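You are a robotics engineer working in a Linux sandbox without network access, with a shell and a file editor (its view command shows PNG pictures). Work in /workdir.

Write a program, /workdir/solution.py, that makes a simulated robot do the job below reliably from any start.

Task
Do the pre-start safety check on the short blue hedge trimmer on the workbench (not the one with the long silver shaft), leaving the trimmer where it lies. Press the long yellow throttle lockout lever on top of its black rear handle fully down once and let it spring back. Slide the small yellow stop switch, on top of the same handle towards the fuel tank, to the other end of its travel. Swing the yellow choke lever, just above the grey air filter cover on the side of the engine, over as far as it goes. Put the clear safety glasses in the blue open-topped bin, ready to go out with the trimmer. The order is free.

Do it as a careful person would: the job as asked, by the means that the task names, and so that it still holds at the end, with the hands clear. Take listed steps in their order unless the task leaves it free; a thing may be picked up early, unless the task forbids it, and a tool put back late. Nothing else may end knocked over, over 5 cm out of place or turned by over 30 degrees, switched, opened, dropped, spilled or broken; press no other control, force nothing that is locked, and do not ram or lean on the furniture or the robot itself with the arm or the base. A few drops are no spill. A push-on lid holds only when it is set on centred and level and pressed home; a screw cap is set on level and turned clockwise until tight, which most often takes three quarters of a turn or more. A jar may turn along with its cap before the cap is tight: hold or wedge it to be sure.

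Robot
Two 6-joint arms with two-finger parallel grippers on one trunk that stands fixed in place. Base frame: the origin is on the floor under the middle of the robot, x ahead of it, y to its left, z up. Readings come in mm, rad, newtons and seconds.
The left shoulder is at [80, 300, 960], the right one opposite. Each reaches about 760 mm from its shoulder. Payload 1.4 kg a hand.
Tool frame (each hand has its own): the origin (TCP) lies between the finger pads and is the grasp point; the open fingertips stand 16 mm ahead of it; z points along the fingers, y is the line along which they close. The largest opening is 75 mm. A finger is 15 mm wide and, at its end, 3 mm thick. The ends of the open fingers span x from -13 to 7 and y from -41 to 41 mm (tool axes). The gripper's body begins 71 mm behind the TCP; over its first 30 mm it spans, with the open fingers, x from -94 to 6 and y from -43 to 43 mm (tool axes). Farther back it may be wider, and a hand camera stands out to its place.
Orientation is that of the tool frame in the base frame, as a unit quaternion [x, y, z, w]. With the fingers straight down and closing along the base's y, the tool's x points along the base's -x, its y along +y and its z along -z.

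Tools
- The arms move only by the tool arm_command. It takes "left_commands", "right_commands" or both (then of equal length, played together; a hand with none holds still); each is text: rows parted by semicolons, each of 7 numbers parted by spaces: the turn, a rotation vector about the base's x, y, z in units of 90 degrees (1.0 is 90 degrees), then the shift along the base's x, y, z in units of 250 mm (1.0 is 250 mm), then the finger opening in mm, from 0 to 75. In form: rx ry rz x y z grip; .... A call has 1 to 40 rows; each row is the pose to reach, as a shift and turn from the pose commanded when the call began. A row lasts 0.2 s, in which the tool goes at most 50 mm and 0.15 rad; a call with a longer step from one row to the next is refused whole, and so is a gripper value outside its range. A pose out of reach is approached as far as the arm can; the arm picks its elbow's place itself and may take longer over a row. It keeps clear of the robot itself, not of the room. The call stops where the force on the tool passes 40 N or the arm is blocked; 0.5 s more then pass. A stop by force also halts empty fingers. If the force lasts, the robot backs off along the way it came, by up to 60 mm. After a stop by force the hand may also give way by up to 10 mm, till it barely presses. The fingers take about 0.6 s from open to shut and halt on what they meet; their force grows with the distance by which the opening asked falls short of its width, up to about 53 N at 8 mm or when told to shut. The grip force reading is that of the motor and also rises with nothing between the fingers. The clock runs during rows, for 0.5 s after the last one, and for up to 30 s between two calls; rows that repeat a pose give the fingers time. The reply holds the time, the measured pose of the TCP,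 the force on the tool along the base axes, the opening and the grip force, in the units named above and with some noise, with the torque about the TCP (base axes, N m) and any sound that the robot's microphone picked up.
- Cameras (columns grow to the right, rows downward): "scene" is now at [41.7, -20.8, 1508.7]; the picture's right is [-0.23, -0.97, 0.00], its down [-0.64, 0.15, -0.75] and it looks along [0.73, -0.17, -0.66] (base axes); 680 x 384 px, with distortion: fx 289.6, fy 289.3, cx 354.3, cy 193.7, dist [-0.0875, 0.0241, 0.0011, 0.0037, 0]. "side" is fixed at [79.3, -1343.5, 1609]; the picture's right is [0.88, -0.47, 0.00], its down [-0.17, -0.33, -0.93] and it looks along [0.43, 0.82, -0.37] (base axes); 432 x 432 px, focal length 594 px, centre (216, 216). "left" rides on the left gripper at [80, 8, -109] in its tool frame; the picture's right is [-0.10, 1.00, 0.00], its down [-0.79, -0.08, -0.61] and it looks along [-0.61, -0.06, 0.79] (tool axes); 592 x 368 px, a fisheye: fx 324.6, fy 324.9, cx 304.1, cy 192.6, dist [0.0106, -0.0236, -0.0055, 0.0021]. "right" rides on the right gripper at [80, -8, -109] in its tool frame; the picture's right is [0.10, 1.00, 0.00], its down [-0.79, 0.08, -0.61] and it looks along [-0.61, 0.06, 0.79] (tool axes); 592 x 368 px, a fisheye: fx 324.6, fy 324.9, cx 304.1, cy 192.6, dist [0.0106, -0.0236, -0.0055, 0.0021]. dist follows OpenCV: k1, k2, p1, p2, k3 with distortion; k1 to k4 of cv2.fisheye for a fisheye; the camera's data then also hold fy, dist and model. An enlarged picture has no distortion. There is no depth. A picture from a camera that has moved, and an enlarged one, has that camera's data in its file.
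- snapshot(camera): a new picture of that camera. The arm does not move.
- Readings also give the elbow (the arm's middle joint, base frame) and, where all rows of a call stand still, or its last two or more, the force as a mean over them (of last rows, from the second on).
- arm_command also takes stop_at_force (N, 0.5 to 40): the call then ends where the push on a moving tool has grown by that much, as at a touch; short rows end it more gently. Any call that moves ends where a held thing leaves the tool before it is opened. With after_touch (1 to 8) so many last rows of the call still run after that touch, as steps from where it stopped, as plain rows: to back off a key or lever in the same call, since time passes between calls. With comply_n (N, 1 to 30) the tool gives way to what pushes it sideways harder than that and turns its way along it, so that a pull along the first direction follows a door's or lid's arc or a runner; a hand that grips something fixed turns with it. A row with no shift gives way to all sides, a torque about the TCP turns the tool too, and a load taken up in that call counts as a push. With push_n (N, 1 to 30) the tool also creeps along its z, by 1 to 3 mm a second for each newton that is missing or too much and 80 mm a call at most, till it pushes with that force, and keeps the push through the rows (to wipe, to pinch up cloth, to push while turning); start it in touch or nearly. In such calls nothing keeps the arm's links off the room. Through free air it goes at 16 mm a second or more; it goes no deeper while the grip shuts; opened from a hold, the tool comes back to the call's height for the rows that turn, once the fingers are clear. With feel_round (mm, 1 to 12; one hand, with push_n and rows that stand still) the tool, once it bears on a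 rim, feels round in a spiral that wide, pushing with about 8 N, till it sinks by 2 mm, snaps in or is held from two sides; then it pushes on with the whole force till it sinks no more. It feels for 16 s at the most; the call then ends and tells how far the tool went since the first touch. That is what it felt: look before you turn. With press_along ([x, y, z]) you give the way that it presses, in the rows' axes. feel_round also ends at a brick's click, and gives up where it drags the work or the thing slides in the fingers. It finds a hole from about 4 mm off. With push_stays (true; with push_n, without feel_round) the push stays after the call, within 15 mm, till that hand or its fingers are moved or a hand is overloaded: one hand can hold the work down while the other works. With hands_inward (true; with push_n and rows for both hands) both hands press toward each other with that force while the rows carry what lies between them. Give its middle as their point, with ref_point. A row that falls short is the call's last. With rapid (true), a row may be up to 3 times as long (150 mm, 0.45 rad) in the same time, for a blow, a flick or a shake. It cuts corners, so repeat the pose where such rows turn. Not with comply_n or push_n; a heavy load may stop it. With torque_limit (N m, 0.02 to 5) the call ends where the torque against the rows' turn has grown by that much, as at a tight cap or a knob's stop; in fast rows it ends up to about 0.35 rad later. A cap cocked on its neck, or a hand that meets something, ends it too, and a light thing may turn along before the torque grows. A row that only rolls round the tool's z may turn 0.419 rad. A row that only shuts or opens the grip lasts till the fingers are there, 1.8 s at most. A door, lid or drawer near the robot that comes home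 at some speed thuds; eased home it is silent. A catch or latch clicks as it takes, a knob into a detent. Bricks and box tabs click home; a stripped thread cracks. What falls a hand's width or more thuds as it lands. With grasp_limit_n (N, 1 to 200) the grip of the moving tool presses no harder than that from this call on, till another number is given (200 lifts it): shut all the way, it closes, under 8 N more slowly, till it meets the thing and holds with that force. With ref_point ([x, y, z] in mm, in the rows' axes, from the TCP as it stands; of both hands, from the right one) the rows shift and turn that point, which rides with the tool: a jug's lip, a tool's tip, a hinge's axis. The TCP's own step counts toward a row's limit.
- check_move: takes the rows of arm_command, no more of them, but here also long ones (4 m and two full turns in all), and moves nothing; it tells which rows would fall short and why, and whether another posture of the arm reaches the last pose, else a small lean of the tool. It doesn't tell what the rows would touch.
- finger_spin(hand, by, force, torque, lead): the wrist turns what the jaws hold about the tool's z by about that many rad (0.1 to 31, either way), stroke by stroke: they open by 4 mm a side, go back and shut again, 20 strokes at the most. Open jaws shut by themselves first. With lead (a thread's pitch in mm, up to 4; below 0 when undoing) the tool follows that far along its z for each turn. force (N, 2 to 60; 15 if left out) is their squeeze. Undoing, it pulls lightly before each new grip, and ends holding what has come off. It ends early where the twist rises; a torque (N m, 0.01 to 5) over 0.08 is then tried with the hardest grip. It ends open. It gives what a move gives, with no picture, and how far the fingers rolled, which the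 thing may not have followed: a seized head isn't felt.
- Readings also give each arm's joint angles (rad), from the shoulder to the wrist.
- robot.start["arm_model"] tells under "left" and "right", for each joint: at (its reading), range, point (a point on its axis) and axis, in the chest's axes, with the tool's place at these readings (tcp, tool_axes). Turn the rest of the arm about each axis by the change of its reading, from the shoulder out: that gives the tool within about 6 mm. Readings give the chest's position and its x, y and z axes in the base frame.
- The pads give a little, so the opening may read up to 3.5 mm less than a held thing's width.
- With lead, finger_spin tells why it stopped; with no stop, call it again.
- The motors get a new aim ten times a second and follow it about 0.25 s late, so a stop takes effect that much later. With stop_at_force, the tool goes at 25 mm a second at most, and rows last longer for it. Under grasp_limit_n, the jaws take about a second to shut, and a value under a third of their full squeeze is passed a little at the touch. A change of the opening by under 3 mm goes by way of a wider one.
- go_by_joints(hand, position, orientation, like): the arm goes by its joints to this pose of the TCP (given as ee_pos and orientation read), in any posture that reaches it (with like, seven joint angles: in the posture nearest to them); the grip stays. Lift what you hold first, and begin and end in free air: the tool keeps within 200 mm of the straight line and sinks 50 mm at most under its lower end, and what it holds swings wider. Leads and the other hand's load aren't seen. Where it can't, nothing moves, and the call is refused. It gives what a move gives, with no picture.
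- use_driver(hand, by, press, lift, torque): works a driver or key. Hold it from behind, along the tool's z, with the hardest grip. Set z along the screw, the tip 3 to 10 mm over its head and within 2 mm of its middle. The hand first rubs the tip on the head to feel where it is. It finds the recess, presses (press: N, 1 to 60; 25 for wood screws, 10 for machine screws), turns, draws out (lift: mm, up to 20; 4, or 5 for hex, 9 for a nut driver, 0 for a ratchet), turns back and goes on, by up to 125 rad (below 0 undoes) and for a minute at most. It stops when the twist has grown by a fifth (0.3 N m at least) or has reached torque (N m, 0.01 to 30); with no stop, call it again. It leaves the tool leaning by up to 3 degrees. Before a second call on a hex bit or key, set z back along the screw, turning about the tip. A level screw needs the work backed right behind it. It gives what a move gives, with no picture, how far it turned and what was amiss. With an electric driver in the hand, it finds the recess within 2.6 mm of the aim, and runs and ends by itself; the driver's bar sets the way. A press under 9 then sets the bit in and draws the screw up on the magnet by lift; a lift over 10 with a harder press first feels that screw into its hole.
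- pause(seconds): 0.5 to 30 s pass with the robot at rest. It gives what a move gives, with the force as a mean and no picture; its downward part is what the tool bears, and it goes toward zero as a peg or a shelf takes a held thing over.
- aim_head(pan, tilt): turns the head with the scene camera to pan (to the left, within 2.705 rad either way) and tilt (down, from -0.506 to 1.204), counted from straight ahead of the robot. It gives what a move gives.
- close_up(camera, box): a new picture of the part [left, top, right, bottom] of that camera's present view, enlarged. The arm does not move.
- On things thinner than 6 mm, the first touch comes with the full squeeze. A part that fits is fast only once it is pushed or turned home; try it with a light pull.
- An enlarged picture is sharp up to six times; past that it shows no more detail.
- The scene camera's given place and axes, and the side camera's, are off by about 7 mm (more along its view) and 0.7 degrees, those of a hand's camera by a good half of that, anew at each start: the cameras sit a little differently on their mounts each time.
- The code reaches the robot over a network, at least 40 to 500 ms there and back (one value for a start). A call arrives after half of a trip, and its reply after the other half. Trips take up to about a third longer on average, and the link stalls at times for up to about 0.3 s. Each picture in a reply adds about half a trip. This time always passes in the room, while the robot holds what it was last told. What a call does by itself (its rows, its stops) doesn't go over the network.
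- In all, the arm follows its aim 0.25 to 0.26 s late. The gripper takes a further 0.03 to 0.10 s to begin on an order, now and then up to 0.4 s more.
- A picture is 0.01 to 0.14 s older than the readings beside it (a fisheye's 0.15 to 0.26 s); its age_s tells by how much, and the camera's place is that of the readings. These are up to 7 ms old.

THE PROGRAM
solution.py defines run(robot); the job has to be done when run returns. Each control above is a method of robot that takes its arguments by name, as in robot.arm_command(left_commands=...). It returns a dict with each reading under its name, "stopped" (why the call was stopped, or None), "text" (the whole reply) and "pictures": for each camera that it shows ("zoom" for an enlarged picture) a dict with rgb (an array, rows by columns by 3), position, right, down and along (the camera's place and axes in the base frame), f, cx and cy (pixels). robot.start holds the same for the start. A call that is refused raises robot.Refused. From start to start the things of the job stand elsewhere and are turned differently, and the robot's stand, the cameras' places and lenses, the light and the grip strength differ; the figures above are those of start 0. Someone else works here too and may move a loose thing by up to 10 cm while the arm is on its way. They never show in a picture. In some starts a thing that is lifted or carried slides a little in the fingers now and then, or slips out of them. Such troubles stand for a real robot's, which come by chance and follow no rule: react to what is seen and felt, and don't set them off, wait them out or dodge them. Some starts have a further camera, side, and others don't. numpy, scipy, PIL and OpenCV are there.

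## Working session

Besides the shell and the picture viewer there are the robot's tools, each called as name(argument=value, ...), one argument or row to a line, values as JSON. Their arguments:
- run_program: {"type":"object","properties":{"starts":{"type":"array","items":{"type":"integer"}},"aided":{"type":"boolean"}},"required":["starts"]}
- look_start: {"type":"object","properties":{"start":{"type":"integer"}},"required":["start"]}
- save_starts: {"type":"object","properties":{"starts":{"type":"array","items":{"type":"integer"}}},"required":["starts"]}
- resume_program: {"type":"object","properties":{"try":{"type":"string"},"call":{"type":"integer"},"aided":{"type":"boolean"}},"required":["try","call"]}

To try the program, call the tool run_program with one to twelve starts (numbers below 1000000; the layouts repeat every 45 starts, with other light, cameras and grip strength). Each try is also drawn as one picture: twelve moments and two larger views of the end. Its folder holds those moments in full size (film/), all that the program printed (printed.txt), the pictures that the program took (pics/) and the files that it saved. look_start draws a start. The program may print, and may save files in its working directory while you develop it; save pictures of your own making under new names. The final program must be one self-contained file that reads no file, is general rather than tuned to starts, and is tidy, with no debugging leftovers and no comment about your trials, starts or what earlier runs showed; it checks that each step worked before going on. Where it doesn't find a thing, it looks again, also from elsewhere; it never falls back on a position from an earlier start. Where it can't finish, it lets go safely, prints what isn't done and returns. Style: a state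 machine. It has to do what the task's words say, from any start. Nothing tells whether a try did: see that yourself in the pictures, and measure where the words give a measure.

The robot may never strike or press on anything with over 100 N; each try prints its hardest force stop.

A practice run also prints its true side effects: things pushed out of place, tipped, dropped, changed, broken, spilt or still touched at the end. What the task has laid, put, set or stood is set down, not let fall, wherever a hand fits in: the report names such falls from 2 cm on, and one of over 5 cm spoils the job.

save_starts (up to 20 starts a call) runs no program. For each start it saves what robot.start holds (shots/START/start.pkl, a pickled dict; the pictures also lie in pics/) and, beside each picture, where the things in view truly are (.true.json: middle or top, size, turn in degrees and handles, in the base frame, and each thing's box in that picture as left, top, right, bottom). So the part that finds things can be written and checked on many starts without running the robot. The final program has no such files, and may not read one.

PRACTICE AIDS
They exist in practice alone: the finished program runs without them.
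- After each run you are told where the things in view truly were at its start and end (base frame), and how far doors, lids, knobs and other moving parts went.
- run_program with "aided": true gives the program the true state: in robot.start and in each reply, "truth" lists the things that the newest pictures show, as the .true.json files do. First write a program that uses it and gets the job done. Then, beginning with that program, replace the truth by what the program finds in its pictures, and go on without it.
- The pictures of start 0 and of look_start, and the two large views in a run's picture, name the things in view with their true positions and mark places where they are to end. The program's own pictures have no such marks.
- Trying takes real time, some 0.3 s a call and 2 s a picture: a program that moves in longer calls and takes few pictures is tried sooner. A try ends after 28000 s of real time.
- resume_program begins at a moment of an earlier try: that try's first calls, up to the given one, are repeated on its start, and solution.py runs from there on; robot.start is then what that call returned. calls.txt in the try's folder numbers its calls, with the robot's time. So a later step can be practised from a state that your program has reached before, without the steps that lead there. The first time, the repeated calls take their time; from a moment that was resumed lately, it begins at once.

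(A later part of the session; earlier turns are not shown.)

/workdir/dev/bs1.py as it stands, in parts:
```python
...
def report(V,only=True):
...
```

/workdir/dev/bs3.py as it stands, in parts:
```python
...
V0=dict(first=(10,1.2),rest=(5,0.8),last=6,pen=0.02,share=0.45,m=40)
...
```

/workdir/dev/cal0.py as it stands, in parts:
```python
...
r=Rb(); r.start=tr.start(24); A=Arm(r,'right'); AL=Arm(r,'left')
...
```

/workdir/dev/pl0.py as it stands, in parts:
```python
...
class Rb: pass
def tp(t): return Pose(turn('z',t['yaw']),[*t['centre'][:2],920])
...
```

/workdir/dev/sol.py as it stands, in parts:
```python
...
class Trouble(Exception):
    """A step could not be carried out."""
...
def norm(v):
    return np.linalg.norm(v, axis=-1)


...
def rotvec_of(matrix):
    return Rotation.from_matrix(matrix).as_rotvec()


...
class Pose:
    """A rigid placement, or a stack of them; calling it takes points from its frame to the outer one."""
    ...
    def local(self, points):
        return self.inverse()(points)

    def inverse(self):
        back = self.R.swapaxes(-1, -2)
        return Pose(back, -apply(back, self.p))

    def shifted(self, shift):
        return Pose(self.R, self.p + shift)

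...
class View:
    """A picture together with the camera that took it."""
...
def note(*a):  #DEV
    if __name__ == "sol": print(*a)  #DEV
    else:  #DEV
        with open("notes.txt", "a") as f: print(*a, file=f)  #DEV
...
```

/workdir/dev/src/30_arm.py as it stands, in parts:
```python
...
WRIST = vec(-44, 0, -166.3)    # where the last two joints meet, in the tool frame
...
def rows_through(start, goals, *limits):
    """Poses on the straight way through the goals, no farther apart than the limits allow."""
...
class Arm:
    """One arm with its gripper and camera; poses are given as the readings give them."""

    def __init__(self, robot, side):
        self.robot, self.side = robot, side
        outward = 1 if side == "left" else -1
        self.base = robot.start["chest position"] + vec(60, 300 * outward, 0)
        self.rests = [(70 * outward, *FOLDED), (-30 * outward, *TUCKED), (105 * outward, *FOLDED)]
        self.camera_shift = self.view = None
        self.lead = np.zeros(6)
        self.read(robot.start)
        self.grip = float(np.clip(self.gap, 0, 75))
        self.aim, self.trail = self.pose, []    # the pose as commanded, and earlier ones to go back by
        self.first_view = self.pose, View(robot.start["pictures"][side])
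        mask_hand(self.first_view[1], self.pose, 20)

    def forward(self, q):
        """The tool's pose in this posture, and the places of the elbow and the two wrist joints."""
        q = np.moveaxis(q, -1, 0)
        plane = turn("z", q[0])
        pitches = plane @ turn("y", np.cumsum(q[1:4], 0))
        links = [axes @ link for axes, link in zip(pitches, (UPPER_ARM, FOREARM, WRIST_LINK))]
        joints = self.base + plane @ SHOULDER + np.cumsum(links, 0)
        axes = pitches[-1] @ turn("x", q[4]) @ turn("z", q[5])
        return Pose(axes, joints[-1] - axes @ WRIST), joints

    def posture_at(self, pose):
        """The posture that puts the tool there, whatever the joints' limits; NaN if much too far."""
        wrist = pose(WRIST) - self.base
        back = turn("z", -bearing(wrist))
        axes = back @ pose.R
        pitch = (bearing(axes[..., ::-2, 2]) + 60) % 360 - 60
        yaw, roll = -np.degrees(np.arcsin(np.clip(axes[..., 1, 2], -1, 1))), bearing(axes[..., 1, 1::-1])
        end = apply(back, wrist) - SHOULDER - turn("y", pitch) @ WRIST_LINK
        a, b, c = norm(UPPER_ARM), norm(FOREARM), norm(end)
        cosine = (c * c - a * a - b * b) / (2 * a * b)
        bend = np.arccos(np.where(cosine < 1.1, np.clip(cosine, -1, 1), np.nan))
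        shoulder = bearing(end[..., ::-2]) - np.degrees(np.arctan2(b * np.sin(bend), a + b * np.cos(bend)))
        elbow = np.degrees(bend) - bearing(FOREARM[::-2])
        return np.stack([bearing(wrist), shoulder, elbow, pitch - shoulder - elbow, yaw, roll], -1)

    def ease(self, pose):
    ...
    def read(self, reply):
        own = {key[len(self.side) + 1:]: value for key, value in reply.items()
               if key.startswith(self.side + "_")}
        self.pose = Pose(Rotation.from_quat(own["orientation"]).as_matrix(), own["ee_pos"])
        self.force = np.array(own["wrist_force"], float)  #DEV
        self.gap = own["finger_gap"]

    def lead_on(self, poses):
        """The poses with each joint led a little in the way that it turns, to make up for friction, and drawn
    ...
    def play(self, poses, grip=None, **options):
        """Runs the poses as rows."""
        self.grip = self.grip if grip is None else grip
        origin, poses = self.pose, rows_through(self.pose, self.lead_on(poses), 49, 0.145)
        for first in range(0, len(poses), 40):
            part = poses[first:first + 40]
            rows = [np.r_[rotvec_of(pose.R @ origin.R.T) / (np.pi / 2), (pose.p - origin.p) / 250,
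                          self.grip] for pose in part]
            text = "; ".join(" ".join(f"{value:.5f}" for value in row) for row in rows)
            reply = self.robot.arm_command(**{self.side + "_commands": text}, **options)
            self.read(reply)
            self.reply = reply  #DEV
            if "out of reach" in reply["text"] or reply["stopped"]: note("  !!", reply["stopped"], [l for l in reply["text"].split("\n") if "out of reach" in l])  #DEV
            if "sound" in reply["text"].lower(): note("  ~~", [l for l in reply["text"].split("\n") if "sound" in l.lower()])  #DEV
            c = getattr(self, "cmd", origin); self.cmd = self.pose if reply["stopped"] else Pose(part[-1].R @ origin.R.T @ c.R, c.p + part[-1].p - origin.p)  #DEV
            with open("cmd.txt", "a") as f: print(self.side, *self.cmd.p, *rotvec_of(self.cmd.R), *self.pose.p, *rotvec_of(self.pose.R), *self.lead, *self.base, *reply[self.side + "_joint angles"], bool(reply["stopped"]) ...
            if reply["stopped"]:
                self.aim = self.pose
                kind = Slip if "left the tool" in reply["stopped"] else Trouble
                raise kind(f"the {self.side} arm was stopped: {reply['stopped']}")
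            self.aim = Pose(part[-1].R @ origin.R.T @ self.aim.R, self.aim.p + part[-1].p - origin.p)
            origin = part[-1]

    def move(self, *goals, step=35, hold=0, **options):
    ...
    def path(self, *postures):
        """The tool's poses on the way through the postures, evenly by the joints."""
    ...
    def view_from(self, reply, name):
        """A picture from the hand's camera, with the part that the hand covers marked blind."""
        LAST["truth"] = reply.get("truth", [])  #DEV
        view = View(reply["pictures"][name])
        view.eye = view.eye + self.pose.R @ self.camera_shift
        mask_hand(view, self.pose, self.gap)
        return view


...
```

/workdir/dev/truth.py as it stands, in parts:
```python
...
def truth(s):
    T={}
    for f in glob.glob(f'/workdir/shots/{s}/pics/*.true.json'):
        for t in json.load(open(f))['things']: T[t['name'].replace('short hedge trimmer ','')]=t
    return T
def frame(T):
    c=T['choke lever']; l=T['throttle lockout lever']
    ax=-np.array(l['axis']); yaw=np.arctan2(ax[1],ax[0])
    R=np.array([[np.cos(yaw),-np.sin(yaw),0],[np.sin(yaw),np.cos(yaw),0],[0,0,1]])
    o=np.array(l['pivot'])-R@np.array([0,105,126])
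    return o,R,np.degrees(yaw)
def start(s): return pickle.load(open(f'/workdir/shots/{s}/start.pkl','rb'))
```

```bash
cd /workdir/dev; cat pl5.py; echo ------; cat truth.py; echo ------; cat nt.sh; echo -----; cat lg.py; echo ----; ls ../shots | tr '\n' ' '; echo; cat plD.txt | head -60
```

```text
from pl0 import tr,Rb,tp,time,sys
from sol import *
for s in map(int,sys.argv[1:]):
    T=tr.truth(s); r=Rb(); r.start=tr.start(s); o,R,yaw=tr.frame(T); P=Pose(R,o); G=tp(T['safety glasses']); B=tp(T['parts bin'])
    arm=Arm(r,'right'); room=[BENCH,(P,TRIMMER_BOXES),(B,BIN_BOXES)]; t0=time.time(); rng=np.random.default_rng(0)
    hands,tight=hands_in_bin(arm,room,B,rng); H,c0=pinches(); res=[]
    for i in range(len(c0)):
        if c0[i].min()<40:
            load=H[i,0].inverse(); more=tight+load_cost(hands,load); res.append((more.min(),i,load,hands[more.argmin()]))
    res.sort(key=lambda r:r[0]); print(s,len(res),round(time.time()-t0,1))
    for m,i,load,rel in res[:6]:
        rel,cost=improve_placing(arm,room,B,rel,load,rng); print('  ',round(m),round(cost),round(c0[i].min()),describe(arm,room,None,B,H[i,0],load,rel))
------
import pickle,json,numpy as np,glob
def truth(s):
    T={}
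    for f in glob.glob(f'/workdir/shots/{s}/pics/*.true.json'):
        for t in json.load(open(f))['things']: T[t['name'].replace('short hedge trimmer ','')]=t
    return T
def frame(T):
    c=T['choke lever']; l=T['throttle lockout lever']
    ax=-np.array(l['axis']); yaw=np.arctan2(ax[1],ax[0])
    R=np.array([[np.cos(yaw),-np.sin(yaw),0],[np.sin(yaw),np.cos(yaw),0],[0,0,1]])
    o=np.array(l['pivot'])-R@np.array([0,105,126])
    return o,R,np.degrees(yaw)
def start(s): return pickle.load(open(f'/workdir/shots/{s}/start.pkl','rb'))
------
#!/bin/bash
for d in /workdir/runs/$1; do echo "== $d"; sed '/TASK lever/q' $d/notes.txt | grep -v 'bring\|travel\|switch\|choke\| t [0-9]\|^ L[0-9]* b .*\] [-0-9]*$\|  load\|^shift\| rest \| up \[' | sed 's/ q=None//; s/\.0\([],]\)/\1/g; s/, (\[[5-8].*$//; s/ gap=[0-9]*//; s/  */ /g; s/^replan \([0-9]*\).*fall=\([-0-9]*\).*/re \1 f\2/; s/ fwd=[-0-9]*//; s/, / /g' | cut -c1-150 | head -${2:-60} | tr '\n' '|'; echo; done
-----
from ov import *
import pickle,sys
def load(run):
    L=[]
    import glob
    for path in sorted(glob.glob(f'/workdir/runs/{run}/log*.pkl')):
      with open(path,'rb') as f:
        while True:
            try: L.append(pickle.load(f))
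            except EOFError: break
    if isinstance(L[0],list): L=L[0]
    for d in L:
        v=View.__new__(View); v.__dict__.update(d['view']); v.rgb,v.blind=[cv2.imdecode(a,-1) if a.ndim==1 else a for a in (v.rgb,v.blind)]; v.rgb=v.rgb.astype(np.float32); d['v']=v; d['P']=Pose(*d['pose']); d['T']=d['tool'] and Pose(*d['tool'])
        d['tr']={t['name'].replace('short hedge trimmer ',''):t for t in d.get('truth') or [] if isinstance(t,dict)}
    return L
def picture(d,k=1,P=None):
    v=d['v']; P=P or d['P']; n=d.get('name','trimmer')
    if n=='trimmer': im=draw(v,P,None,d['states'],k=k)
    elif n=='bin': im=draw(v,P,bin_cues(v,P,4),k=k,extra=[(P(bin_outline(v,P)[0]),(255,0,0))])
    else: im=draw(v,P,k=k,extra=[(P(f[0]),(255,0,0)) for f in glasses_features(v,P)])
    b=cv2.resize(v.blind,None,fx=k,fy=k); im[cv2.morphologyEx(b,cv2.MORPH_GRADIENT,np.ones((2,2)))>0]=(0,255,255)
    return im[::-1,::-1].copy() if v.fisheye else im
if __name__=='__main__':
    L=load(sys.argv[1]); ims=[]
    for i in map(int,sys.argv[2:]):
        im=picture(L[i]); cv2.putText(im,str(i),(5,20),0,.7,(255,255,0),2); ims.append(im)
    sheet(ims,3)
----
0 1 10 11 12 13 14 15 16 17 18 19 2 20 21 22 23 24 25 26 27 28 29 3 30 31 32 33 34 35 36 37 38 39 4 40 41 42 43 44 45 46 47 48 49 5 6 7 8 9 
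0 edge -228.0 0.17
direct 6 1386
plan 0 6 6 x=-40 dip=58 fwd=-18 lean=0 back=-0 q=[4, 23, 87, 44, -25, -39] -> fall=1 low=2 tilt=13 roll=-9 clear=18 q=[-26, 54, 40, 41, -3, -17]
6.9
4 edge -224.0 0.21
direct 33 731
plan 0 33 16 x=24 dip=79 fwd=13 lean=10 back=-10 q=[18, 36, 67, 65, -9, 103] -> fall=15 low=-12 tilt=45 roll=-8 clear=8 q=[-10, 45, 43, 60, -14, -36]
6.7
8 edge -208.0 0.22
direct 11 1114
plan 0 11 6 x=-41 dip=64 fwd=-21 lean=0 back=-0 q=[19, 4, 108, 38, -8, -13] -> fall=4 low=2 tilt=12 roll=-12 clear=2 q=[-7, 52, 34, 67, -19, -57]
6.8
12 edge -208.0 0.17
direct 6 737
plan 0 6 3 x=-28 dip=61 fwd=23 lean=10 back=10 q=[-7, 25, 83, 40, 0, 19] -> fall=4 low=2 tilt=13 roll=12 clear=9 q=[-22, 54, 32, 69, 22, 61]
6.7
16 edge -208.0 0.28
direct 5 888
plan 0 5 5 x=1 dip=60 fwd=3 lean=10 back=-10 q=[7, 3, 108, 54, -29, -82] -> fall=0 low=2 tilt=9 roll=9 clear=13 q=[-18, 35, 66, 52, -1, 16]
7.7
20 edge -212.0 0.21
direct 8 811
plan 0 8 7 x=-18 dip=49 fwd=17 lean=10 back=-10 q=[12, 11, 102, 57, -42, -91] -> fall=3 low=2 tilt=10 roll=9 clear=12 q=[-15, 56, 32, 65, 41, 64]
8.2
24 edge -224.0 0.21
direct 105 1597
staged 102 x=45 dip=90 fwd=30 lean=0 back=-0 q=None -> fall=30 low=-3 tilt=68 roll=-13 clear=3 q=[-14, 61, 30, 22, 15, -8]
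plan 0 105 14 x=46 dip=85 fwd=32 lean=20 back=-16 q=[14, 21, 89, 50, 1, 77] -> fall=30 low=-0 tilt=62 roll=-11 clear=2 q=[-17, 61, 30, 22, 12, -6]
50.1
28 edge -220.0 0.21
direct 104 830
staged 80 x=-34 dip=85 fwd=22 lean=0 back=0 q=None -> fall=27 low=-12 tilt=70 roll=21 clear=2 q=[-13, 58, 34, 25, -13, 17]
stage right [ 570. -270.  944.] -71 [ -2.  31.  75.  56. -37. -94.]
plan 0 80 5 x=-29 dip=56 fwd=23 lean=0 back=-0 q=[20, 42, 57, 48, -15, -22] -> fall=44 low=29 tilt=27 roll=-3 clear=2 q=[-10, 59, 31, 28, 12, 3]
26.0
32 edge -228.0 0.21
direct 37 917
plan 0 37 26 x=28 dip=45 fwd=-7 lean=10 back=10 q=[40, 45, 55, 62, 46, 79] -> fall=9 low=2 tilt=19 roll=14 clear=3 q=[0, 54, 32, 56, 8, 34]
3.2
36 edge -208.0 0.21
direct 255 791
staged 69 x=-44 dip=85 fwd=28 lean=0 back=-0 q=None -> fall=18 low=-12 tilt=74 roll=6 clear=13 q=[7, 55, 42, 20, 34, 23]
stage right [ 597. -410.  944.] -47 [-3. 35. 70. 50. 36. 67.]
plan 0 69 18 x=-39 dip=53 fwd=-15 lean=10 back=9 q=[24, 48, 49, 48, -27, -48] -> fall=54 low=50 tilt=30 roll=-23 clear=1 q=[3, 59, 29, 34, 32, -8]
16.2
40 edge -208.0 0.17
direct 23 1069
plan 0 23 22 x=49 dip=57 fwd=-20 lean=20 back=-16 q=[24, 17, 101, 16, 6, -23] -> fall=3 low=2 tilt=3 roll=2 clear=14 q=[-12, 32, 71, 57, -35, -54]
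3.2
44 edge -168.0 0.2
direct 228 486
staged 86 x=44 dip=85 fwd=28 lean=0 back=-0 q=None -> fall=20 low=-12 tilt=66 roll=-13 clear=2 q=[-4, 58, 31, 31, 10, -9]
stage right [ 630. -202.  944.] -139 [  1.  34.  73.  41. -36. -73.]
plan 0 86 20 x=49 dip=57 fwd=-20 lean=20 back=-16 q=[9, 46, 55, 34, -12, -41] -> fall=58 low=55 tilt=24 roll=22 clear=1 q=[-4, 55, 30, 39, -3, 24]
6.1
1 edge -212.0 0.22
direct 15 643
plan 0 15 10 x=39 dip=53 fwd=-15 lean=10 back=-9 q=[13, 13, 104, 20, -4, -20] -> fall=10 low=2 tilt=15 roll=-3 clear=7 q=[-10, 51, 35, 69, -10, -27]
6.3
5 edge -224.0 0.2
```

```bash
cd /workdir/dev; cat bs0.py; echo -----; cat bs1.py; echo ----; ls ../runs | tail -40 | tr '\n' ' '; du -sh ../runs; df -h /workdir | tail -1
```

```text
# collects the sequences of laden hand views of the bin
import pickle,glob,os,numpy as np
from sol import *
SEQ=[]
for d in sorted(glob.glob('/workdir/runs/0[2-9]*_start*')):
    L=[]
    for f in sorted(glob.glob(d+'/log*.pkl')):
        with open(f,'rb') as h:
            try:
                while 1: L.append(pickle.load(h))
            except Exception: pass
    if not L or isinstance(L[0],list) or 'name' not in L[0]: continue
    seen=None; cur=None; G=None
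    for i,e in enumerate(L):
        fish=e['view']['fisheye']
        if e['name']=='trimmer': cur=None; G=None
        if e['name']=='bin' and not fish and not e.get('reach'):
            v=View.__new__(View); v.__dict__.update(e['view']); P=grounded(v,Pose(*e['pose']),np.zeros((1,3)))
            if cur is None and e['found']: seen=P
            elif cur is not None and norm(P(BIN_INSIDE)-seen(BIN_INSIDE)).max()>18: seen=P; cur=None
        if not e.get('tool'): continue
        T=Pose(*e['tool'])
        if e['name']=='glasses' and e['gap']<14 and e['found']: G=T.inverse()@Pose(*e['pose'])
        if e['name']=='bin' and fish and e['gap']<14 and G is not None and seen is not None:
            if cur is None: cur=dict(run=os.path.basename(d),seen=(seen.R,seen.p),views=[]); SEQ.append(cur)
            tt={t['name']:t for t in e['truth'] or []}
            cur['views'].append(dict(i=i,view=e['view'],tool=e['tool'],G=(G.R,G.p),reach=e.get('reach'),old=e['pose'],oldprior=e['prior'],oldfound=e['found'],
                 truth=(tt['parts bin'],tt['safety glasses']) if 'parts bin' in tt and 'safety glasses' in tt else None))
pickle.dump(SEQ,open('bs.pkl','wb'))
print(len(SEQ),sum(len(s['views']) for s in SEQ),sum(any(v['truth'] for v in s['views']) for s in SEQ)); print(SEQ[-1]['views'][0]['truth'])
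-----
import pickle,sys,numpy as np,time
from sol import *
from multiprocessing import Pool
cv2.setNumThreads(1)
SEQ=pickle.load(open('bs.pkl','rb'))
def dec(d):
    v=View.__new__(View); v.__dict__.update(d); v.rgb,v.blind=[cv2.imdecode(a,-1) if a.ndim==1 else a for a in (v.rgb,v.blind)]; v.rgb=v.rgb.astype(np.float32); return v
def tp(t): return Pose(turn('z',t['yaw']),[*t['centre'][:2],920.])
def track(view,before,pivot,slack,last=6,pen=0.02):
    rate=bin_overlap(view,before(BIN_MIDDLE),250)
    guesses=[before.turned(rotation(r),pivot) for r in np.radians(slack[1]*grid_of(*[span(3,1.5)]*3))]
    fits=[]
    for guess in [before,*sorted(guesses,key=rate)[-4:]]:
        for reaches in ((25,14,7),(10,5,3)):
            guess=refine(view,guess,bin_cues,reaches,pivot,slack)[0]
        cues=bin_cues(view,guess,3); cues=cues[np.abs(misfit(view,guess,cues))<1.5]
        pose,agree=refine(view,before,lambda *_:cues,(40,15,last),pivot,slack)
        cues=bin_cues(view,pose,4); agree=cues[np.abs(misfit(view,pose,cues))<2]
        d=pose@before.inverse(); m=(norm(d(pivot)-pivot)/slack[0])**2+(np.degrees(norm(rotvec_of(d.R)))/slack[1])**2
        fits.append((pose,rate(pose),share_seen(view,pose,bin_outline(view,pose)[0],agree),m))
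    return max(fits,key=lambda f:f[1]+0.2*f[2]-pen*f[3]/4)
def replay(a):
    k,V=a; s=SEQ[k]; seen=Pose(*s['seen']); P=seen; out=[]; lastT=None
    for e in s['views']:
        T=Pose(*e['tool']); g=(T@Pose(*e['G']))(vec(0,0,21)); prior=P
        if V is None: prior=Pose(*e['oldprior']); found=e['oldfound']; P=Pose(*e['old']) if found else prior; info=(0,0,0)
        else:
            v=dec(e['view']); turned=lastT is None or np.degrees(norm(rotvec_of(T.R@lastT.R.T)))>20
            slack=V['first'] if lastT is None else V['second'] if turned else V['rest']
            Q,*info=track(v,P,T(vec(-20,0,-130)),slack,V['last'],V['pen']); found=info[0]>0.7 and info[1]>V['share'] and info[2]<V['m']
            if found: P=Q; lastT=T
        row=dict(run=s['run'],i=e['i'],found=found,info=info,z=seen.local(g)[2],jump=norm(P.local(g)-prior.local(g)),est=P.local(g),first=e['reach']>20,pose=(P.R,P.p))
        if e['truth'] and e['truth'][0]['tilt']==0:
            B=tp(e['truth'][0]); true=B.local(np.array(e['truth'][1]['centre'],float)); row.update(before=prior.local(g)-true,after=P.local(g)-true,moved=norm((B.p-seen.p)[:2]),head=seen.local(g)-true)
        out.append(row)
        if V is not None and found:
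            x=P(vec(0,0,50)); up=turn('z',seen.yaw)@P.R.T; P=P.shifted(T.p+up@(x-T.p)-x)
    return out
def report(V,only=True):
    ks=[k for k,s in enumerate(SEQ) if not only or any(e['truth'] for e in s['views'])]
    with Pool(2) as p: R=p.map(replay,[(k,V) for k in ks])
    rows=[r for o in R for r in o if 'after' in r and r['moved']<32]
    print(V,'found',np.mean([r['found'] for r in rows]).round(2))
    for name,sel in (('view',lambda r:r['first']),('high',lambda r:not r['first'] and r['z']>165),('low',lambda r:not r['first'] and 80<r['z']<=165)):
        t=''
        for key in ('head','before','after'):
            E=norm(np.array([r[key] for r in rows if sel(r)])); t+=f" {key} {np.percentile(E,[50,90,97,100]).round().astype(int)}"
        print('  ',name,len(E),t)
    print('   worst',[(r['run'][:3]+r['run'][9:],r['i'],int(norm(r['after']))) for r in sorted(rows,key=lambda r:-norm(r['after']))[:12]],flush=True)
    return R
V0=dict(first=(12,3),second=(6,2.5),rest=(5,1.5),last=6,pen=0.02,share=0.45,m=30)
if __name__=='__main__':
    report(None); t=time.time(); report(V0); print(time.time()-t)
----
061_start34 061_start36 061_start7 062_start347 062_start348 062_start349 062_start350 062_start352 062_start353 062_start354 062_start355 062_start356 062_start357 062_start358 063_start450 063_start451 063_start452 063_start453 063_start454 063_start455 063_start456 063_start457 063_start458 063_start459 063_start460 063_start461 064_start462 064_start463 064_start464 064_start465 064_start466 064_start467 064_start468 064_start473 064_start474 064_start478 064_start486 064_start494 065_start468 065_start494 8.3G	../runs
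/dev/vda        252G   11G   71G  13% /
```

```bash
cd /workdir/dev; cat lo.py; cat pl0.py; cat pl3.py; cat pld.py; cat src/20_trimmer.py | head -60
```

```text
import pickle,glob,os,numpy as np
from sol import *
def dec(d):
    v=View.__new__(View); v.__dict__.update(d); v.rgb,v.blind=[cv2.imdecode(a,-1) if a.ndim==1 else a for a in (v.rgb,v.blind)]; v.rgb=v.rgb.astype(np.float32); return v
n=0; OUT=[]
for d in sorted(glob.glob('/workdir/runs/0[3-9]*_start*')):
    L=[]
    for f in sorted(glob.glob(d+'/log*.pkl')):
        with open(f,'rb') as h:
            try:
                while 1: L.append(pickle.load(h))
            except Exception: pass
    if not L or isinstance(L[0],list) or 'name' not in L[0]: continue
    head=None
    for i,e in enumerate(L):
        if e['name']=='glasses' and not e['view']['fisheye'] and e['found']: head=Pose(*e['pose'])
        if e['name']=='glasses' and 'reach' in e and e['tool']:
            n+=1
            if e['found']: continue
            v=dec(e['view']); P=Pose(*e['prior']); near=fit_glasses(v,ridges(v,v.pixels_per_mm(P.p)),P,P(e['target']),(4,2))
            nxt=[Pose(*x['pose']) for x in L[i:] if x['name']=='glasses' and not x['view']['fisheye'] and x['found']][:2]
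            moved=norm(grounded(View.__new__(View) if 0 else type('V',(),{'eye':vec(40,0,1500)}),nxt[-1],GLASSES)(GLASSES)-grounded(type('V',(),{'eye':vec(40,0,1500)}),head,GLASSES)(GLASSES)).max() if nxt and head else -1
            shown=v.shows(v.project(P(GLASSES_LINES))).mean()
            print(os.path.basename(d),i,e['reach'],f"near {near[1]:.2f} shown {shown:.2f} dist {norm(P(GLASSES_LINES)-v.eye).min():.0f} tipz {P.local(Pose(*e['tool'])(TIP))[2]:.0f} moved {moved:.0f}")
print(n)
from sol import *
import truth as tr, time, sys
class Rb: pass
def tp(t): return Pose(turn('z',t['yaw']),[*t['centre'][:2],920])
def clearance(obst,centres,radii):
    return np.min([(box_distance(P.local(centres),B)-radii).min(-1) for P,B in obst],0)
def lens_grasps(xs=(0,30,45,54)):
    out=[]
    for x in sorted({*xs,*[-x for x in xs]}):
        k=np.argmin(np.abs(BROW[:,0]-x)); p,t=BROW[k,:3],BROW[k,3:]
        for flip in (0,180):
            for dip in (45,60,75,90,105,120,135):
                R=tool_axes(bearing(t)+flip,dip); out.append((Pose(R,vec(p[0],p[1],34)),(round(p[0]),flip,dip)))
    return out
rng=np.random.default_rng(0)
def hand_poses(arm,B,obst,N=60000):
    az=bearing(B.p-arm.base)-B.yaw
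    tips=rng.uniform([-62,-110,15],[62,105,130],(N,3)); 
    R=turn('z',az)@turn('y',rng.uniform(95,195,N))@turn('x',rng.uniform(-55,55,N))@turn('z',rng.uniform(-112,112,N))
    H=at_tip(R,tips); H=H[arm.ease(B@H)>6][:12000]
    c=clearance(obst,*arm.spheres(B@H,20)); return H[c>6],c[c>6]
if __name__=='__main__':
  for s in map(int,sys.argv[1:]) if sys.argv[1:] else range(45):
    t0=time.time(); T=tr.truth(s); r=Rb(); r.start=tr.start(s); o,R,yaw=tr.frame(T); P=Pose(R,o); G=tp(T['safety glasses']); B=tp(T['parts bin'])
    obst=[(P,TRIMMER_BOXES),(P,vec([-245,700,-1200,900,-40,0])),(B,BIN_BOXES)]; arm=Arm(r,'right')
    H,c=hand_poses(arm,B,obst); best=[]
    for g,tag in lens_grasps():
      for lean in (0,20,-20):
        gl=g.turned(rotation(np.radians(lean)*np.cross(UP,g.R[:,1])),g.p); pose=G@gl
        if arm.ease(pose)<6 or arm.ease(pose.backed(70))<0 or clearance(obst,*arm.spheres(pose,22))<8: continue
        pts=H(g.local(np.vstack([GLASSES,GLASSES_MIDDLE]))); ok=(np.abs(pts[...,0]).max(1)<66)&(np.abs(pts[...,1]).max(1)<107)&(pts[...,2].min(1)>-2)
        if ok.any(): i=np.flatnonzero(ok)[pts[ok,-1,2].argmin()]; best.append((round(pts[i,-1,2]-BIN_FLOOR-25),round(pts[i,:,2].min()-3),tag,lean,arm.posture_at(B@H[i]).round().astype(int).tolist()))
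        break
    best.sort(); print(s,len(c),len(best),best[:1],[b[0] for b in best if b[3]==0][:1],round(time.time()-t0,1))
from pl0 import tr,Rb,tp,time,sys
from sol import *
import sol
np.set_printoptions(linewidth=200,suppress=True)
def hand_cost(arm, room, poses):
    gaps = [clearance(room, *arm.spheres(arm.raised(poses, height), RELEASE_GAP)) for height in LIFTS]
    return shortfall(np.min(gaps, 0), 2, 8) + shortfall(arm.ease(poses), 4, 6)
sol.hand_cost=hand_cost
def P_(x,flip,dip):
    b=BROW[np.abs(BROW[:,0]-x).argmin()]; R=tool_axes(bearing(b[3:])+flip,dip); return Pose(R,b[:3]-R@PAD)
for s in map(int,sys.argv[1:]):
    T=tr.truth(s); r=Rb(); r.start=tr.start(s); o,R,yaw=tr.frame(T); P=Pose(R,o); G=tp(T['safety glasses']); B=tp(T['parts bin']); arm=Arm(r,'right')
    room=[BENCH,(P,TRIMMER_BOXES),(B,BIN_BOXES)]; rng=np.random.default_rng(0); hands,tight=hands_in_bin(arm,room,B,rng); print(s,len(tight))
    for x in (-48,48,-54):
      for flip in (0,180):
        out=[]
        for dip in (36,54,72,90,108):
            load=P_(x,flip,dip).inverse(); c=tight+load_cost(hands,load)
            best=min((improve_placing(arm,room,B,hands[i],load,rng,np.geomspace(1,.1,20)) for i in np.argsort(c)[:2]),key=lambda a:a[1])
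            rel=best[0]; out.append(f"{dip}:{best[1]:.0f}/f{rel(load(GLASSES_MIDDLE))[2]-28:.0f}/z{rel(TIP)[2]:.0f}/r{arm.posture_at(B@rel)[5]:.0f}")
        print('  ',x,flip,*out)
import re,sys
def rd(f):
    out={};cur=None
    for l in open(f):
        m=re.match(r'([\d,-]+) edge',l)
        if m: cur=m[1]; out[cur]=[0,'']; st=None; S=False
        if l.startswith('staged'): st=l
        if l.startswith('stage '): S=True
        if l.startswith('plan'):
            t=st if S else l
            v=dict(re.findall(r'(x|dip|fall|low|clear|tilt)=(-?\d+)',t))
            out[cur]=[int(v['fall']),('S' if S else '')+l.split()[2]+' x{x} d{dip} f{fall} lo{low} c{clear} t{tilt}'.format(**v)]
        if 'no way' in l: out[cur]=[99,'none']
    return out
R=[rd(f) for f in sys.argv[2:]]
for k in R[-1]:
    if max(r[k][0] for r in R if k in r)>int(sys.argv[1]): print(k,' > '.join(r[k][1] for r in R if k in r))


# ---------------------------------------------------------------- the trimmer
#
# Its frame: origin on the bench under the fuel cap, y towards the rear handle, x away from the
# air filter's side.

SCREWS = vec([-14.2, 211.3, 80.4, 3.8, 1], [-14.5, 191.4, 20.2, 3.8, 1], [-14.8, 91.0, 17.3, 2.6, 1],
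             [-18.0, 31.8, 23.7, 4.6, 1], [-18.0, 3.3, 23.5, 4.6, 1], [-17.8, 48.0, 84.2, 2.6, 1],
             [-14.7, 103.4, 129.0, 2.4, 1], [-15.0, 86.0, 131.4, 3.6, 1], [-55.3, -163.8, 166.0, 3, -1],
             [-49.0, -172.6, 126.5, 3, -1], [-49.5, -173.1, 57.5, 3, -1], [-55.6, -53.6, 145.7, 3, -1])
HANDLE_TOP = vec([62, 145], [85, 141.5], [100, 138], [118, 134], [150, 125.5], [170, 117])
SWITCH_TRAVEL = 11 * unit(vec(0, -0.99, 0.15))
CHOKE_PIVOT, CHOKE_TRAVEL = vec(-58, -117, 145.3), 45.0
ENGINE = vec(-55, 55, -186, -30, 30, 181)
TRIMMER_BOXES = vec(ENGINE, [-45, 45, -135, -35, 0, 200], [-62, 15, -62, 8, 190, 212],
                    [-100, -55, -166, -84, 0, 140], [-112, -100, -135, -113, 90, 118],
                    [-48, 48, -40, 48, 0, 130], [-24, 24, -24, 24, 0, 152], [-16, 16, 45, 70, 0, 145],
                    [-16, 16, 70, 170, 0, 120], [-16, 16, 170, 225, 0, 115],
                    [-112, 114, -255, -205, 0, 120], [-112, 114, -272, -226, 120, 211],
                    [-70, 70, -310, -170, 0, 160])


def prism(profile, half_width):
    return vec(*[[x, y, z] for y, z in profile for x in (-half_width, half_width)])


def column(plan, low, high):
    return vec(*[[x, y, z] for x, y in plan for z in (low, high)])


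def handle_top(y):
    return np.interp(y, *HANDLE_TOP.T)


COVER = column([(side * x, y) for side in (-1, 1) for x, y in
                [(33.5, -30.2), (53.8, -50.4), (53.8, -173.8), (42.4, -184.5)]], 160.2, 178.8)
PARTS = {    # the corners of each part's core and the radius by which it is rounded
    "cap": (column([turn("z", a)[:2, 0] * 22.6 for a in range(0, 360, 10)], 131.5, 150.5), 0.8),
    "knob": (box_corners([-105.2, -124.0, 103.7], [3.3, 1.2, 11], -30), 2.5),
    "trigger": (prism([(114.1, 93.4), (112.1, 84.5), (108.9, 76.5), (87.2, 96.7)], 4.3), 1.5),
    "lever": (prism([(117.3, 133), (140.3, 133.4), (151.6, 131.4), (160.2, 128.4), (163, 125.5),
                     (164.7, 116.2)], 3.5), 2.0),
    "switch": (box_corners([0, 79.9, 145], [4.4, 3.0, 2.2], -8.6), 1.3),
    "choke": (box_corners([-62.3, -130.7, 145.3], [10.7, 13.5, 3.6]), 1.3),
}


def part_corners(name, state):
    """The corners of a part in the trimmer's frame after this share of its travel."""
    corners = PARTS[name][0]
    if name == "choke":
        swung = (corners - CHOKE_PIVOT) @ turn("z", CHOKE_TRAVEL * state) + CHOKE_PIVOT
        return np.minimum(swung, [-56.5, np.inf, np.inf])    # the rest lies inside the engine
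    return corners + SWITCH_TRAVEL * state


def part_cues(view, pose, name, state, reach):
    radius = PARTS[name][1]
    points, normals = outline(view, pose, part_corners(name, state))
```

```bash
cd /workdir/dev; time python3 cal0.py; time python3 -c "
from bs3 import *
R=report(V0)
rows=[r for o in R for r in o if 'after' in r and r['moved']<32 and not r['first'] and r['z']<130]
E=np.array([r['after'] for r in rows]); print(len(E),E.mean(0).round(1),E.std(0).round(1),np.abs(E).max(0).round(1))
"
```

```text
35 [-0.   0.  -0.3 -1.9  1.1 -0.9] [ 1.8  1.2  2.6 11.7  8.1  1.8] [ 3.9  2.6  6.  28.5 17.   4.4]
glasses 39
[[-2.  -1.1 -0.3 -0.7  0.9  0.3]
 [-1.3  2.2 -1.9 -0.3  0.4  0.5]]
[[[ 8.3  6.7  3.4  1.2  1.5  1.4]
  [ 4.1  5.1  2.3  0.6  0.6  0.7]]

 [[15.6 14.6 10.1  3.5  3.5  4.9]
  [10.2 10.9  4.4  2.   1.2  2.1]]]
bin 45
[[-4.6  8.2  1.6]
 [-4.5  8.1  1. ]]
[[10.6  8.4  8.5]
 [ 8.3  6.5  4.4]]
[[17.  14.1]
 [25.  21.3]
 [35.9 29.1]]
{'first': (10, 1.2), 'rest': (5, 0.8), 'last': 6, 'pen': 0.02, 'share': 0.45, 'm': 40} found 0.79
   view 80  head [ 8 18 25 37] before [ 8 18 25 37] after [ 6 16 24 27]
   high 80  head [ 9 17 29 33] before [ 7 16 24 30] after [ 6 15 24 28]
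   low 120  head [ 9 18 30 36] before [ 6 15 26 31] after [ 5 12 21 26]
   worst [('03162', 17, 30), ('047251', 21, 28), ('065468', 14, 27), ('0277', 10, 27), ('065468', 17, 25), ('03158', 38, 25), ('065468', 10, 25), ('03162', 18, 24), ('02868', 13, 24), ('03158', 40, 24), ('03843', 22, 23), ('03885', 14, 23)]
138 [-1.1 -0.4  0.1] [3.  6.2 6.3] [11.2 23.7 29.3]
real	0m3.422s
user	0m1.126s
sys	0m2.018s

real	0m37.483s
user	1m11.560s
sys	0m0.393s
```

```bash
cd /workdir/dev; cat ed.py; python3 - <<'EOF'
import re
def sub(f,a,b):
    s=open(f).read(); assert s.count(a)==1,(f,a,s.count(a)); open(f,'w').write(s.replace(a,b))
f='src/30_arm.py'
sub(f,'''    """One arm with its gripper and camera; poses are given as the readings give them."""''','''    """One arm with its gripper and camera. Postures are as read; poses are corrected for what the readings are off."""''')
sub(f,'''        self.camera_shift = self.view = None
        self.lead = np.zeros(6)
''','''        self.camera_shift = self.view = None
        self.offsets, self.shift = np.zeros(6), np.zeros(3)    # how far the joints and the whole arm are off
        self.lead = np.zeros(6)
''')
sub(f,'''        q = np.moveaxis(q, -1, 0)
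        plane''','''        q = np.moveaxis(q + self.offsets, -1, 0)
        plane''')
sub(f,'''pitch - shoulder - elbow, yaw, roll], -1)
''','''pitch - shoulder - elbow, yaw, roll], -1) - self.offsets

    def bent(self, pose, angles):
        """The pose after the wrist's joints have turned by these angles."""
        q = np.nan_to_num(self.posture_at(pose))
        return pose @ self.forward(q)[0].inverse() @ self.forward(q + angles)[0]

    def correct(self, pose):
        """Learns how far the readings are off from the pose at which the tool has been found to be."""
        change = self.posture_at(Pose(pose.R, self.pose(WRIST) - pose.R @ WRIST)) - self.posture_at(self.pose)
        offsets = np.r_[0, 0, 0, change[1:4].sum(), change[4:]]
        shift = pose.p - self.bent(self.pose, offsets).p
        note("correct", self.side, offsets[3:].round(1), shift.round())  #DEV
        if not (norm(offsets) < 15 and norm(shift) < 50):
            raise Trouble(f"the {self.side} camera and the head do not agree")
        self.offsets, self.shift, self.base = self.offsets + offsets, self.shift + shift, self.base + shift
        self.pose = pose
''')
sub(f,'''        self.pose = Pose(Rotation.from_quat(own["orientation"]).as_matrix(), own["ee_pos"])
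''','''        self.reading = Pose(Rotation.from_quat(own["orientation"]).as_matrix(), own["ee_pos"])
        self.pose = self.bent(self.reading.shifted(self.shift), self.offsets)
''')
sub(f,'''        origin, poses = self.pose, rows_through(self.pose, self.lead_on(poses), 49, 0.145)
''','''        aim, origin, *poses = (self.bent(pose, -self.offsets) for pose in [self.aim, self.pose, *self.lead_on(poses)])
        poses = rows_through(origin, poses, 49, 0.145)
''')
sub(f,'''            c = getattr(self, "cmd", origin); self.cmd = self.pose if reply["stopped"] else Pose(part[-1].R @ origin.R.T @ c.R, c.p + part[-1].p - origin.p)  #DEV
            with open("cmd.txt", "a") as f: print(self.side, *self.cmd.p, *rotvec_of(self.cmd.R), *self.pose.p, *rotvec_of(self.pose.R), *self.lead, *self.base, *reply[self.side + "_joint angles"], bool(reply["stopped"]), file=f)  #DEV
''','')
sub(f,'''            self.aim = Pose(part[-1].R @ origin.R.T @ self.aim.R, self.aim.p + part[-1].p - origin.p)
            origin = part[-1]
''','''            aim, origin = Pose(part[-1].R @ origin.R.T @ aim.R, aim.p + part[-1].p - origin.p), part[-1]
            self.aim = self.bent(aim, self.offsets)
''')
sub(f,'''        view = View(reply["pictures"][name])
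        view.eye = view.eye + self.pose.R @ self.camera_shift
''','''        view = View(reply["pictures"][name])
        view.eye = self.pose(self.reading.local(view.eye) + self.camera_shift)
        view.axes = view.axes @ self.reading.R @ self.pose.R.T
''')
EOF
python3 - <<'EOF'
import sys; sys.path.insert(0,'/workdir/dev')
from pl0 import *
for s in range(45):
    T=tr.truth(s); r=Rb(); r.start=tr.start(s); o,R,yaw=tr.frame(T); G=tp(T['safety glasses']); B=tp(T['parts bin']); P=Pose(R,o); arm=Arm(r,'right')
    print(s,o[:2].round(),round(yaw),'G',G.p[:2].round(),round(G.yaw),'B',B.p[:2].round(),round(B.yaw),'d',round(norm((B.p-arm.base)[:2])),'Bt',P.local(B.p)[:2].round(), 'Gt',P.local(G.p)[:2].round())
EOF
```

```text
def sub(path,a,b):
    path='/workdir/dev/src/'+path; s=open(path).read(); assert s.count(a)==1,(path,a,s.count(a)); open(path,'w').write(s.replace(a,b))
def cut(path,a,b,new):
    path='/workdir/dev/src/'+path; s=open(path).read(); assert s.count(a)==1,(path,a,s.count(a)); i=s.index(a); j=s.index(b,i); open(path,'w').write(s[:i]+new+s[j:])
0 [690.  54.] 0 G [ 502. -185.] 76 B [ 656. -563.] -96 d 652 Bt [ -34. -617.] Gt [-188. -239.]
1 [690. 140.] 0 G [ 547. -215.] -177 B [ 610. -404.] 38 d 560 Bt [ -80. -544.] Gt [-143. -355.]
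2 [690. 170.] 0 G [ 541. -123.] 93 B [ 599. -405.] -40 d 549 Bt [ -91. -575.] Gt [-149. -293.]
3 [590. 201.] 0 G [ 431. -153.] 175 B [ 494. -311.] -108 d 434 Bt [ -96. -512.] Gt [-159. -354.]
4 [690. 210.] 0 G [528. -68.] -103 B [ 614. -343.] 124 d 556 Bt [ -76. -553.] Gt [-162. -278.]
5 [590.  32.] 0 G [ 410. -226.] -67 B [ 545. -572.] -12 d 556 Bt [ -45. -604.] Gt [-180. -258.]
6 [690. 187.] 0 G [515. -66.] -65 B [ 646. -426.] 63 d 599 Bt [ -44. -613.] Gt [-175. -253.]
7 [740.  69.] 0 G [ 588. -116.] 86 B [ 626. -400.] -49 d 575 Bt [-114. -469.] Gt [-152. -185.]
8 [590. 165.] 0 G [ 412. -128.] 61 B [ 621. -302.] 151 d 561 Bt [  31. -467.] Gt [-178. -293.]
9 [690. 125.] 0 G [498. -90.] 74 B [ 673. -403.] -71 d 622 Bt [ -17. -528.] Gt [-192. -215.]
10 [690. 145.] 0 G [ 567. -247.] -171 B [ 699. -420.] -110 d 650 Bt [   9. -565.] Gt [-123. -392.]
11 [590. 122.] 0 G [ 460. -188.] -90 B [ 519. -402.] -92 d 470 Bt [ -71. -524.] Gt [-130. -310.]
12 [640.  -1.] 0 G [ 502. -357.] 174 B [ 548. -526.] 180 d 538 Bt [ -92. -525.] Gt [-138. -356.]
13 [690. 153.] 0 G [ 561. -157.] -90 B [ 598. -358.] 114 d 541 Bt [ -92. -511.] Gt [-129. -310.]
14 [590.  24.] 0 G [ 389. -211.] -91 B [ 489. -496.] -113 d 472 Bt [-101. -520.] Gt [-201. -235.]
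15 [ 580. -537.] -45 G [ 300. -580.] 23 B [ 167. -877.] 112 d 587 Bt [ -52. -532.] Gt [-168. -228.]
16 [540.  94.] 0 G [ 411. -216.] -90 B [ 533. -445.] -116 d 495 Bt [  -7. -539.] Gt [-129. -310.]
17 [590. 106.] 0 G [ 431. -154.] 89 B [ 542. -413.] -99 d 495 Bt [ -48. -519.] Gt [-159. -260.]
18 [627. 380.] 0 G [498.  70.] -90 B [ 638. -194.] -146 d 587 Bt [  11. -574.] Gt [-129. -310.]
19 [540. 130.] 0 G [ 384. -192.] 83 B [ 554. -453.] 168 d 517 Bt [  14. -583.] Gt [-156. -322.]
20 [590.  37.] 0 G [ 418. -156.] -69 B [ 545. -547.] 158 d 544 Bt [ -45. -584.] Gt [-172. -193.]
21 [590.  37.] 0 G [ 428. -244.] -92 B [ 480. -533.] -166 d 480 Bt [-110. -570.] Gt [-162. -281.]
22 [590.  63.] 0 G [ 461. -247.] -90 B [ 471. -534.] -43 d 473 Bt [-119. -597.] Gt [-129. -310.]
23 [740. 158.] 0 G [ 552. -105.] 73 B [ 773. -396.] 109 d 719 Bt [  33. -554.] Gt [-188. -263.]
24 [690. 123.] 0 G [ 494. -108.] -97 B [ 714. -461.] -15 d 673 Bt [  24. -584.] Gt [-196. -231.]
25 [549. 130.] 0 G [ 420. -180.] -90 B [ 617. -391.] 39 d 564 Bt [  68. -521.] Gt [-129. -310.]
26 [590.  84.] 0 G [413. -95.] 59 B [ 576. -458.] -84 d 540 Bt [ -14. -542.] Gt [-177. -179.]
27 [590. 149.] 0 G [ 413. -141.] -73 B [ 525. -398.] -94 d 475 Bt [ -65. -547.] Gt [-177. -290.]
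28 [740. 197.] 0 G [ 566. -120.] -116 B [ 727. -383.] 157 d 672 Bt [ -13. -580.] Gt [-174. -317.]
29 [640. 217.] 0 G [486. -69.] -96 B [ 609. -337.] 46 d 550 Bt [ -31. -554.] Gt [-154. -286.]
30 [690. 241.] 0 G [513. -75.] 61 B [ 703. -361.] -156 d 646 Bt [  13. -602.] Gt [-177. -316.]
31 [740.   3.] 0 G [ 557. -389.] -103 B [ 734. -474.] -173 d 696 Bt [  -6. -477.] Gt [-183. -392.]
32 [690. 227.] 0 G [512. -67.] 121 B [ 668. -340.] 61 d 610 Bt [ -22. -567.] Gt [-178. -294.]
33 [640. 204.] 0 G [ 463. -117.] -113 B [ 607. -318.] 95 d 547 Bt [ -33. -522.] Gt [-177. -321.]
34 [640.  33.] 0 G [ 457. -208.] 86 B [ 559. -546.] -138 d 556 Bt [ -81. -579.] Gt [-183. -241.]
35 [590. 145.] 0 G [426. -73.] -110 B [ 587. -408.] 154 d 538 Bt [  -3. -553.] Gt [-164. -218.]
36 [740. 198.] 0 G [549.  10.] 103 B [ 751. -378.] -146 d 695 Bt [  11. -576.] Gt [-191. -188.]
37 [590. 217.] 0 G [429. -16.] -80 B [ 525. -313.] 53 d 465 Bt [ -65. -530.] Gt [-161. -233.]
38 [525. 180.] 0 G [ 435. -178.] -5 B [ 535. -354.] 88 d 478 Bt [  10. -534.] Gt [ -90. -358.]
39 [640. 217.] 0 G [511. -93.] -90 B [ 603. -340.] 52 d 544 Bt [ -37. -557.] Gt [-129. -310.]
40 [590. 218.] 0 G [ 564. -145.] -179 B [ 579. -320.] -60 d 520 Bt [ -11. -538.] Gt [ -26. -363.]
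41 [540. 203.] 0 G [349. -97.] 92 B [ 569. -373.] 50 d 514 Bt [  29. -576.] Gt [-191. -300.]
42 [590.  66.] 0 G [ 427. -208.] -96 B [ 487. -484.] -115 d 465 Bt [-103. -550.] Gt [-163. -274.]
43 [690. 161.] 0 G [513. -92.] 112 B [ 668. -405.] -42 d 617 Bt [ -22. -566.] Gt [-177. -253.]
44 [733. 180.] 0 G [ 711. -202.] -169 B [ 716. -388.] 6 d 662 Bt [ -17. -568.] Gt [ -22. -382.]
```

```bash
cd /workdir/dev; diff -r src_final1 src
```

```text
diff -r src_final1/30_arm.py src/30_arm.py
57c57
<     """One arm with its gripper and camera; poses are given as the readings give them."""
---
>     """One arm with its gripper and camera. Postures are as read; poses are corrected for what the readings are off."""
64a65
>         self.offsets, self.shift = np.zeros(6), np.zeros(3)    # how far the joints and the whole arm are off
74c75
<         q = np.moveaxis(q, -1, 0)
---
>         q = np.moveaxis(q + self.offsets, -1, 0)
95c96,112
<         return np.stack([bearing(wrist), shoulder, elbow, pitch - shoulder - elbow, yaw, roll], -1)
---
>         return np.stack([bearing(wrist), shoulder, elbow, pitch - shoulder - elbow, yaw, roll], -1) - self.offsets
> 
>     def bent(self, pose, angles):
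>         """The pose after the wrist's joints have turned by these angles."""
>         q = np.nan_to_num(self.posture_at(pose))
>         return pose @ self.forward(q)[0].inverse() @ self.forward(q + angles)[0]
> 
>     def correct(self, pose):
>         """Learns how far the readings are off from the pose at which the tool has been found to be."""
>         change = self.posture_at(Pose(pose.R, self.pose(WRIST) - pose.R @ WRIST)) - self.posture_at(self.pose)
>         offsets = np.r_[0, 0, 0, change[1:4].sum(), change[4:]]
>         shift = pose.p - self.bent(self.pose, offsets).p
>         note("correct", self.side, offsets[3:].round(1), shift.round())  #DEV
>         if not (norm(offsets) < 15 and norm(shift) < 50):
>             raise Trouble(f"the {self.side} camera and the head do not agree")
>         self.offsets, self.shift, self.base = self.offsets + offsets, self.shift + shift, self.base + shift
>         self.pose = pose
128c145,146
<         self.pose = Pose(Rotation.from_quat(own["orientation"]).as_matrix(), own["ee_pos"])
---
>         self.reading = Pose(Rotation.from_quat(own["orientation"]).as_matrix(), own["ee_pos"])
>         self.pose = self.bent(self.reading.shifted(self.shift), self.offsets)
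149c167,168
<         origin, poses = self.pose, rows_through(self.pose, self.lead_on(poses), 49, 0.145)
---
>         aim, origin, *poses = (self.bent(pose, -self.offsets) for pose in [self.aim, self.pose, *self.lead_on(poses)])
>         poses = rows_through(origin, poses, 49, 0.145)
160,161d178
<             c = getattr(self, "cmd", origin); self.cmd = self.pose if reply["stopped"] else Pose(part[-1].R @ origin.R.T @ c.R, c.p + part[-1].p - origin.p)  #DEV
<             with open("cmd.txt", "a") as f: print(self.side, *self.cmd.p, *rotvec_of(self.cmd.R), *self.pose.p, *rotvec_of(self.pose.R), *self.lead, *self.base, *reply[self.side + "_joint angles"], bool(reply["stopped"]), file=f)  #DEV
166,167c183,184
<             self.aim = Pose(part[-1].R @ origin.R.T @ self.aim.R, self.aim.p + part[-1].p - origin.p)
<             origin = part[-1]
---
>             aim, origin = Pose(part[-1].R @ origin.R.T @ aim.R, aim.p + part[-1].p - origin.p), part[-1]
>             self.aim = self.bent(aim, self.offsets)
225c242,243
<         view.eye = view.eye + self.pose.R @ self.camera_shift
---
>         view.eye = self.pose(self.reading.local(view.eye) + self.camera_shift)
>         view.axes = view.axes @ self.reading.R @ self.pose.R.T
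```

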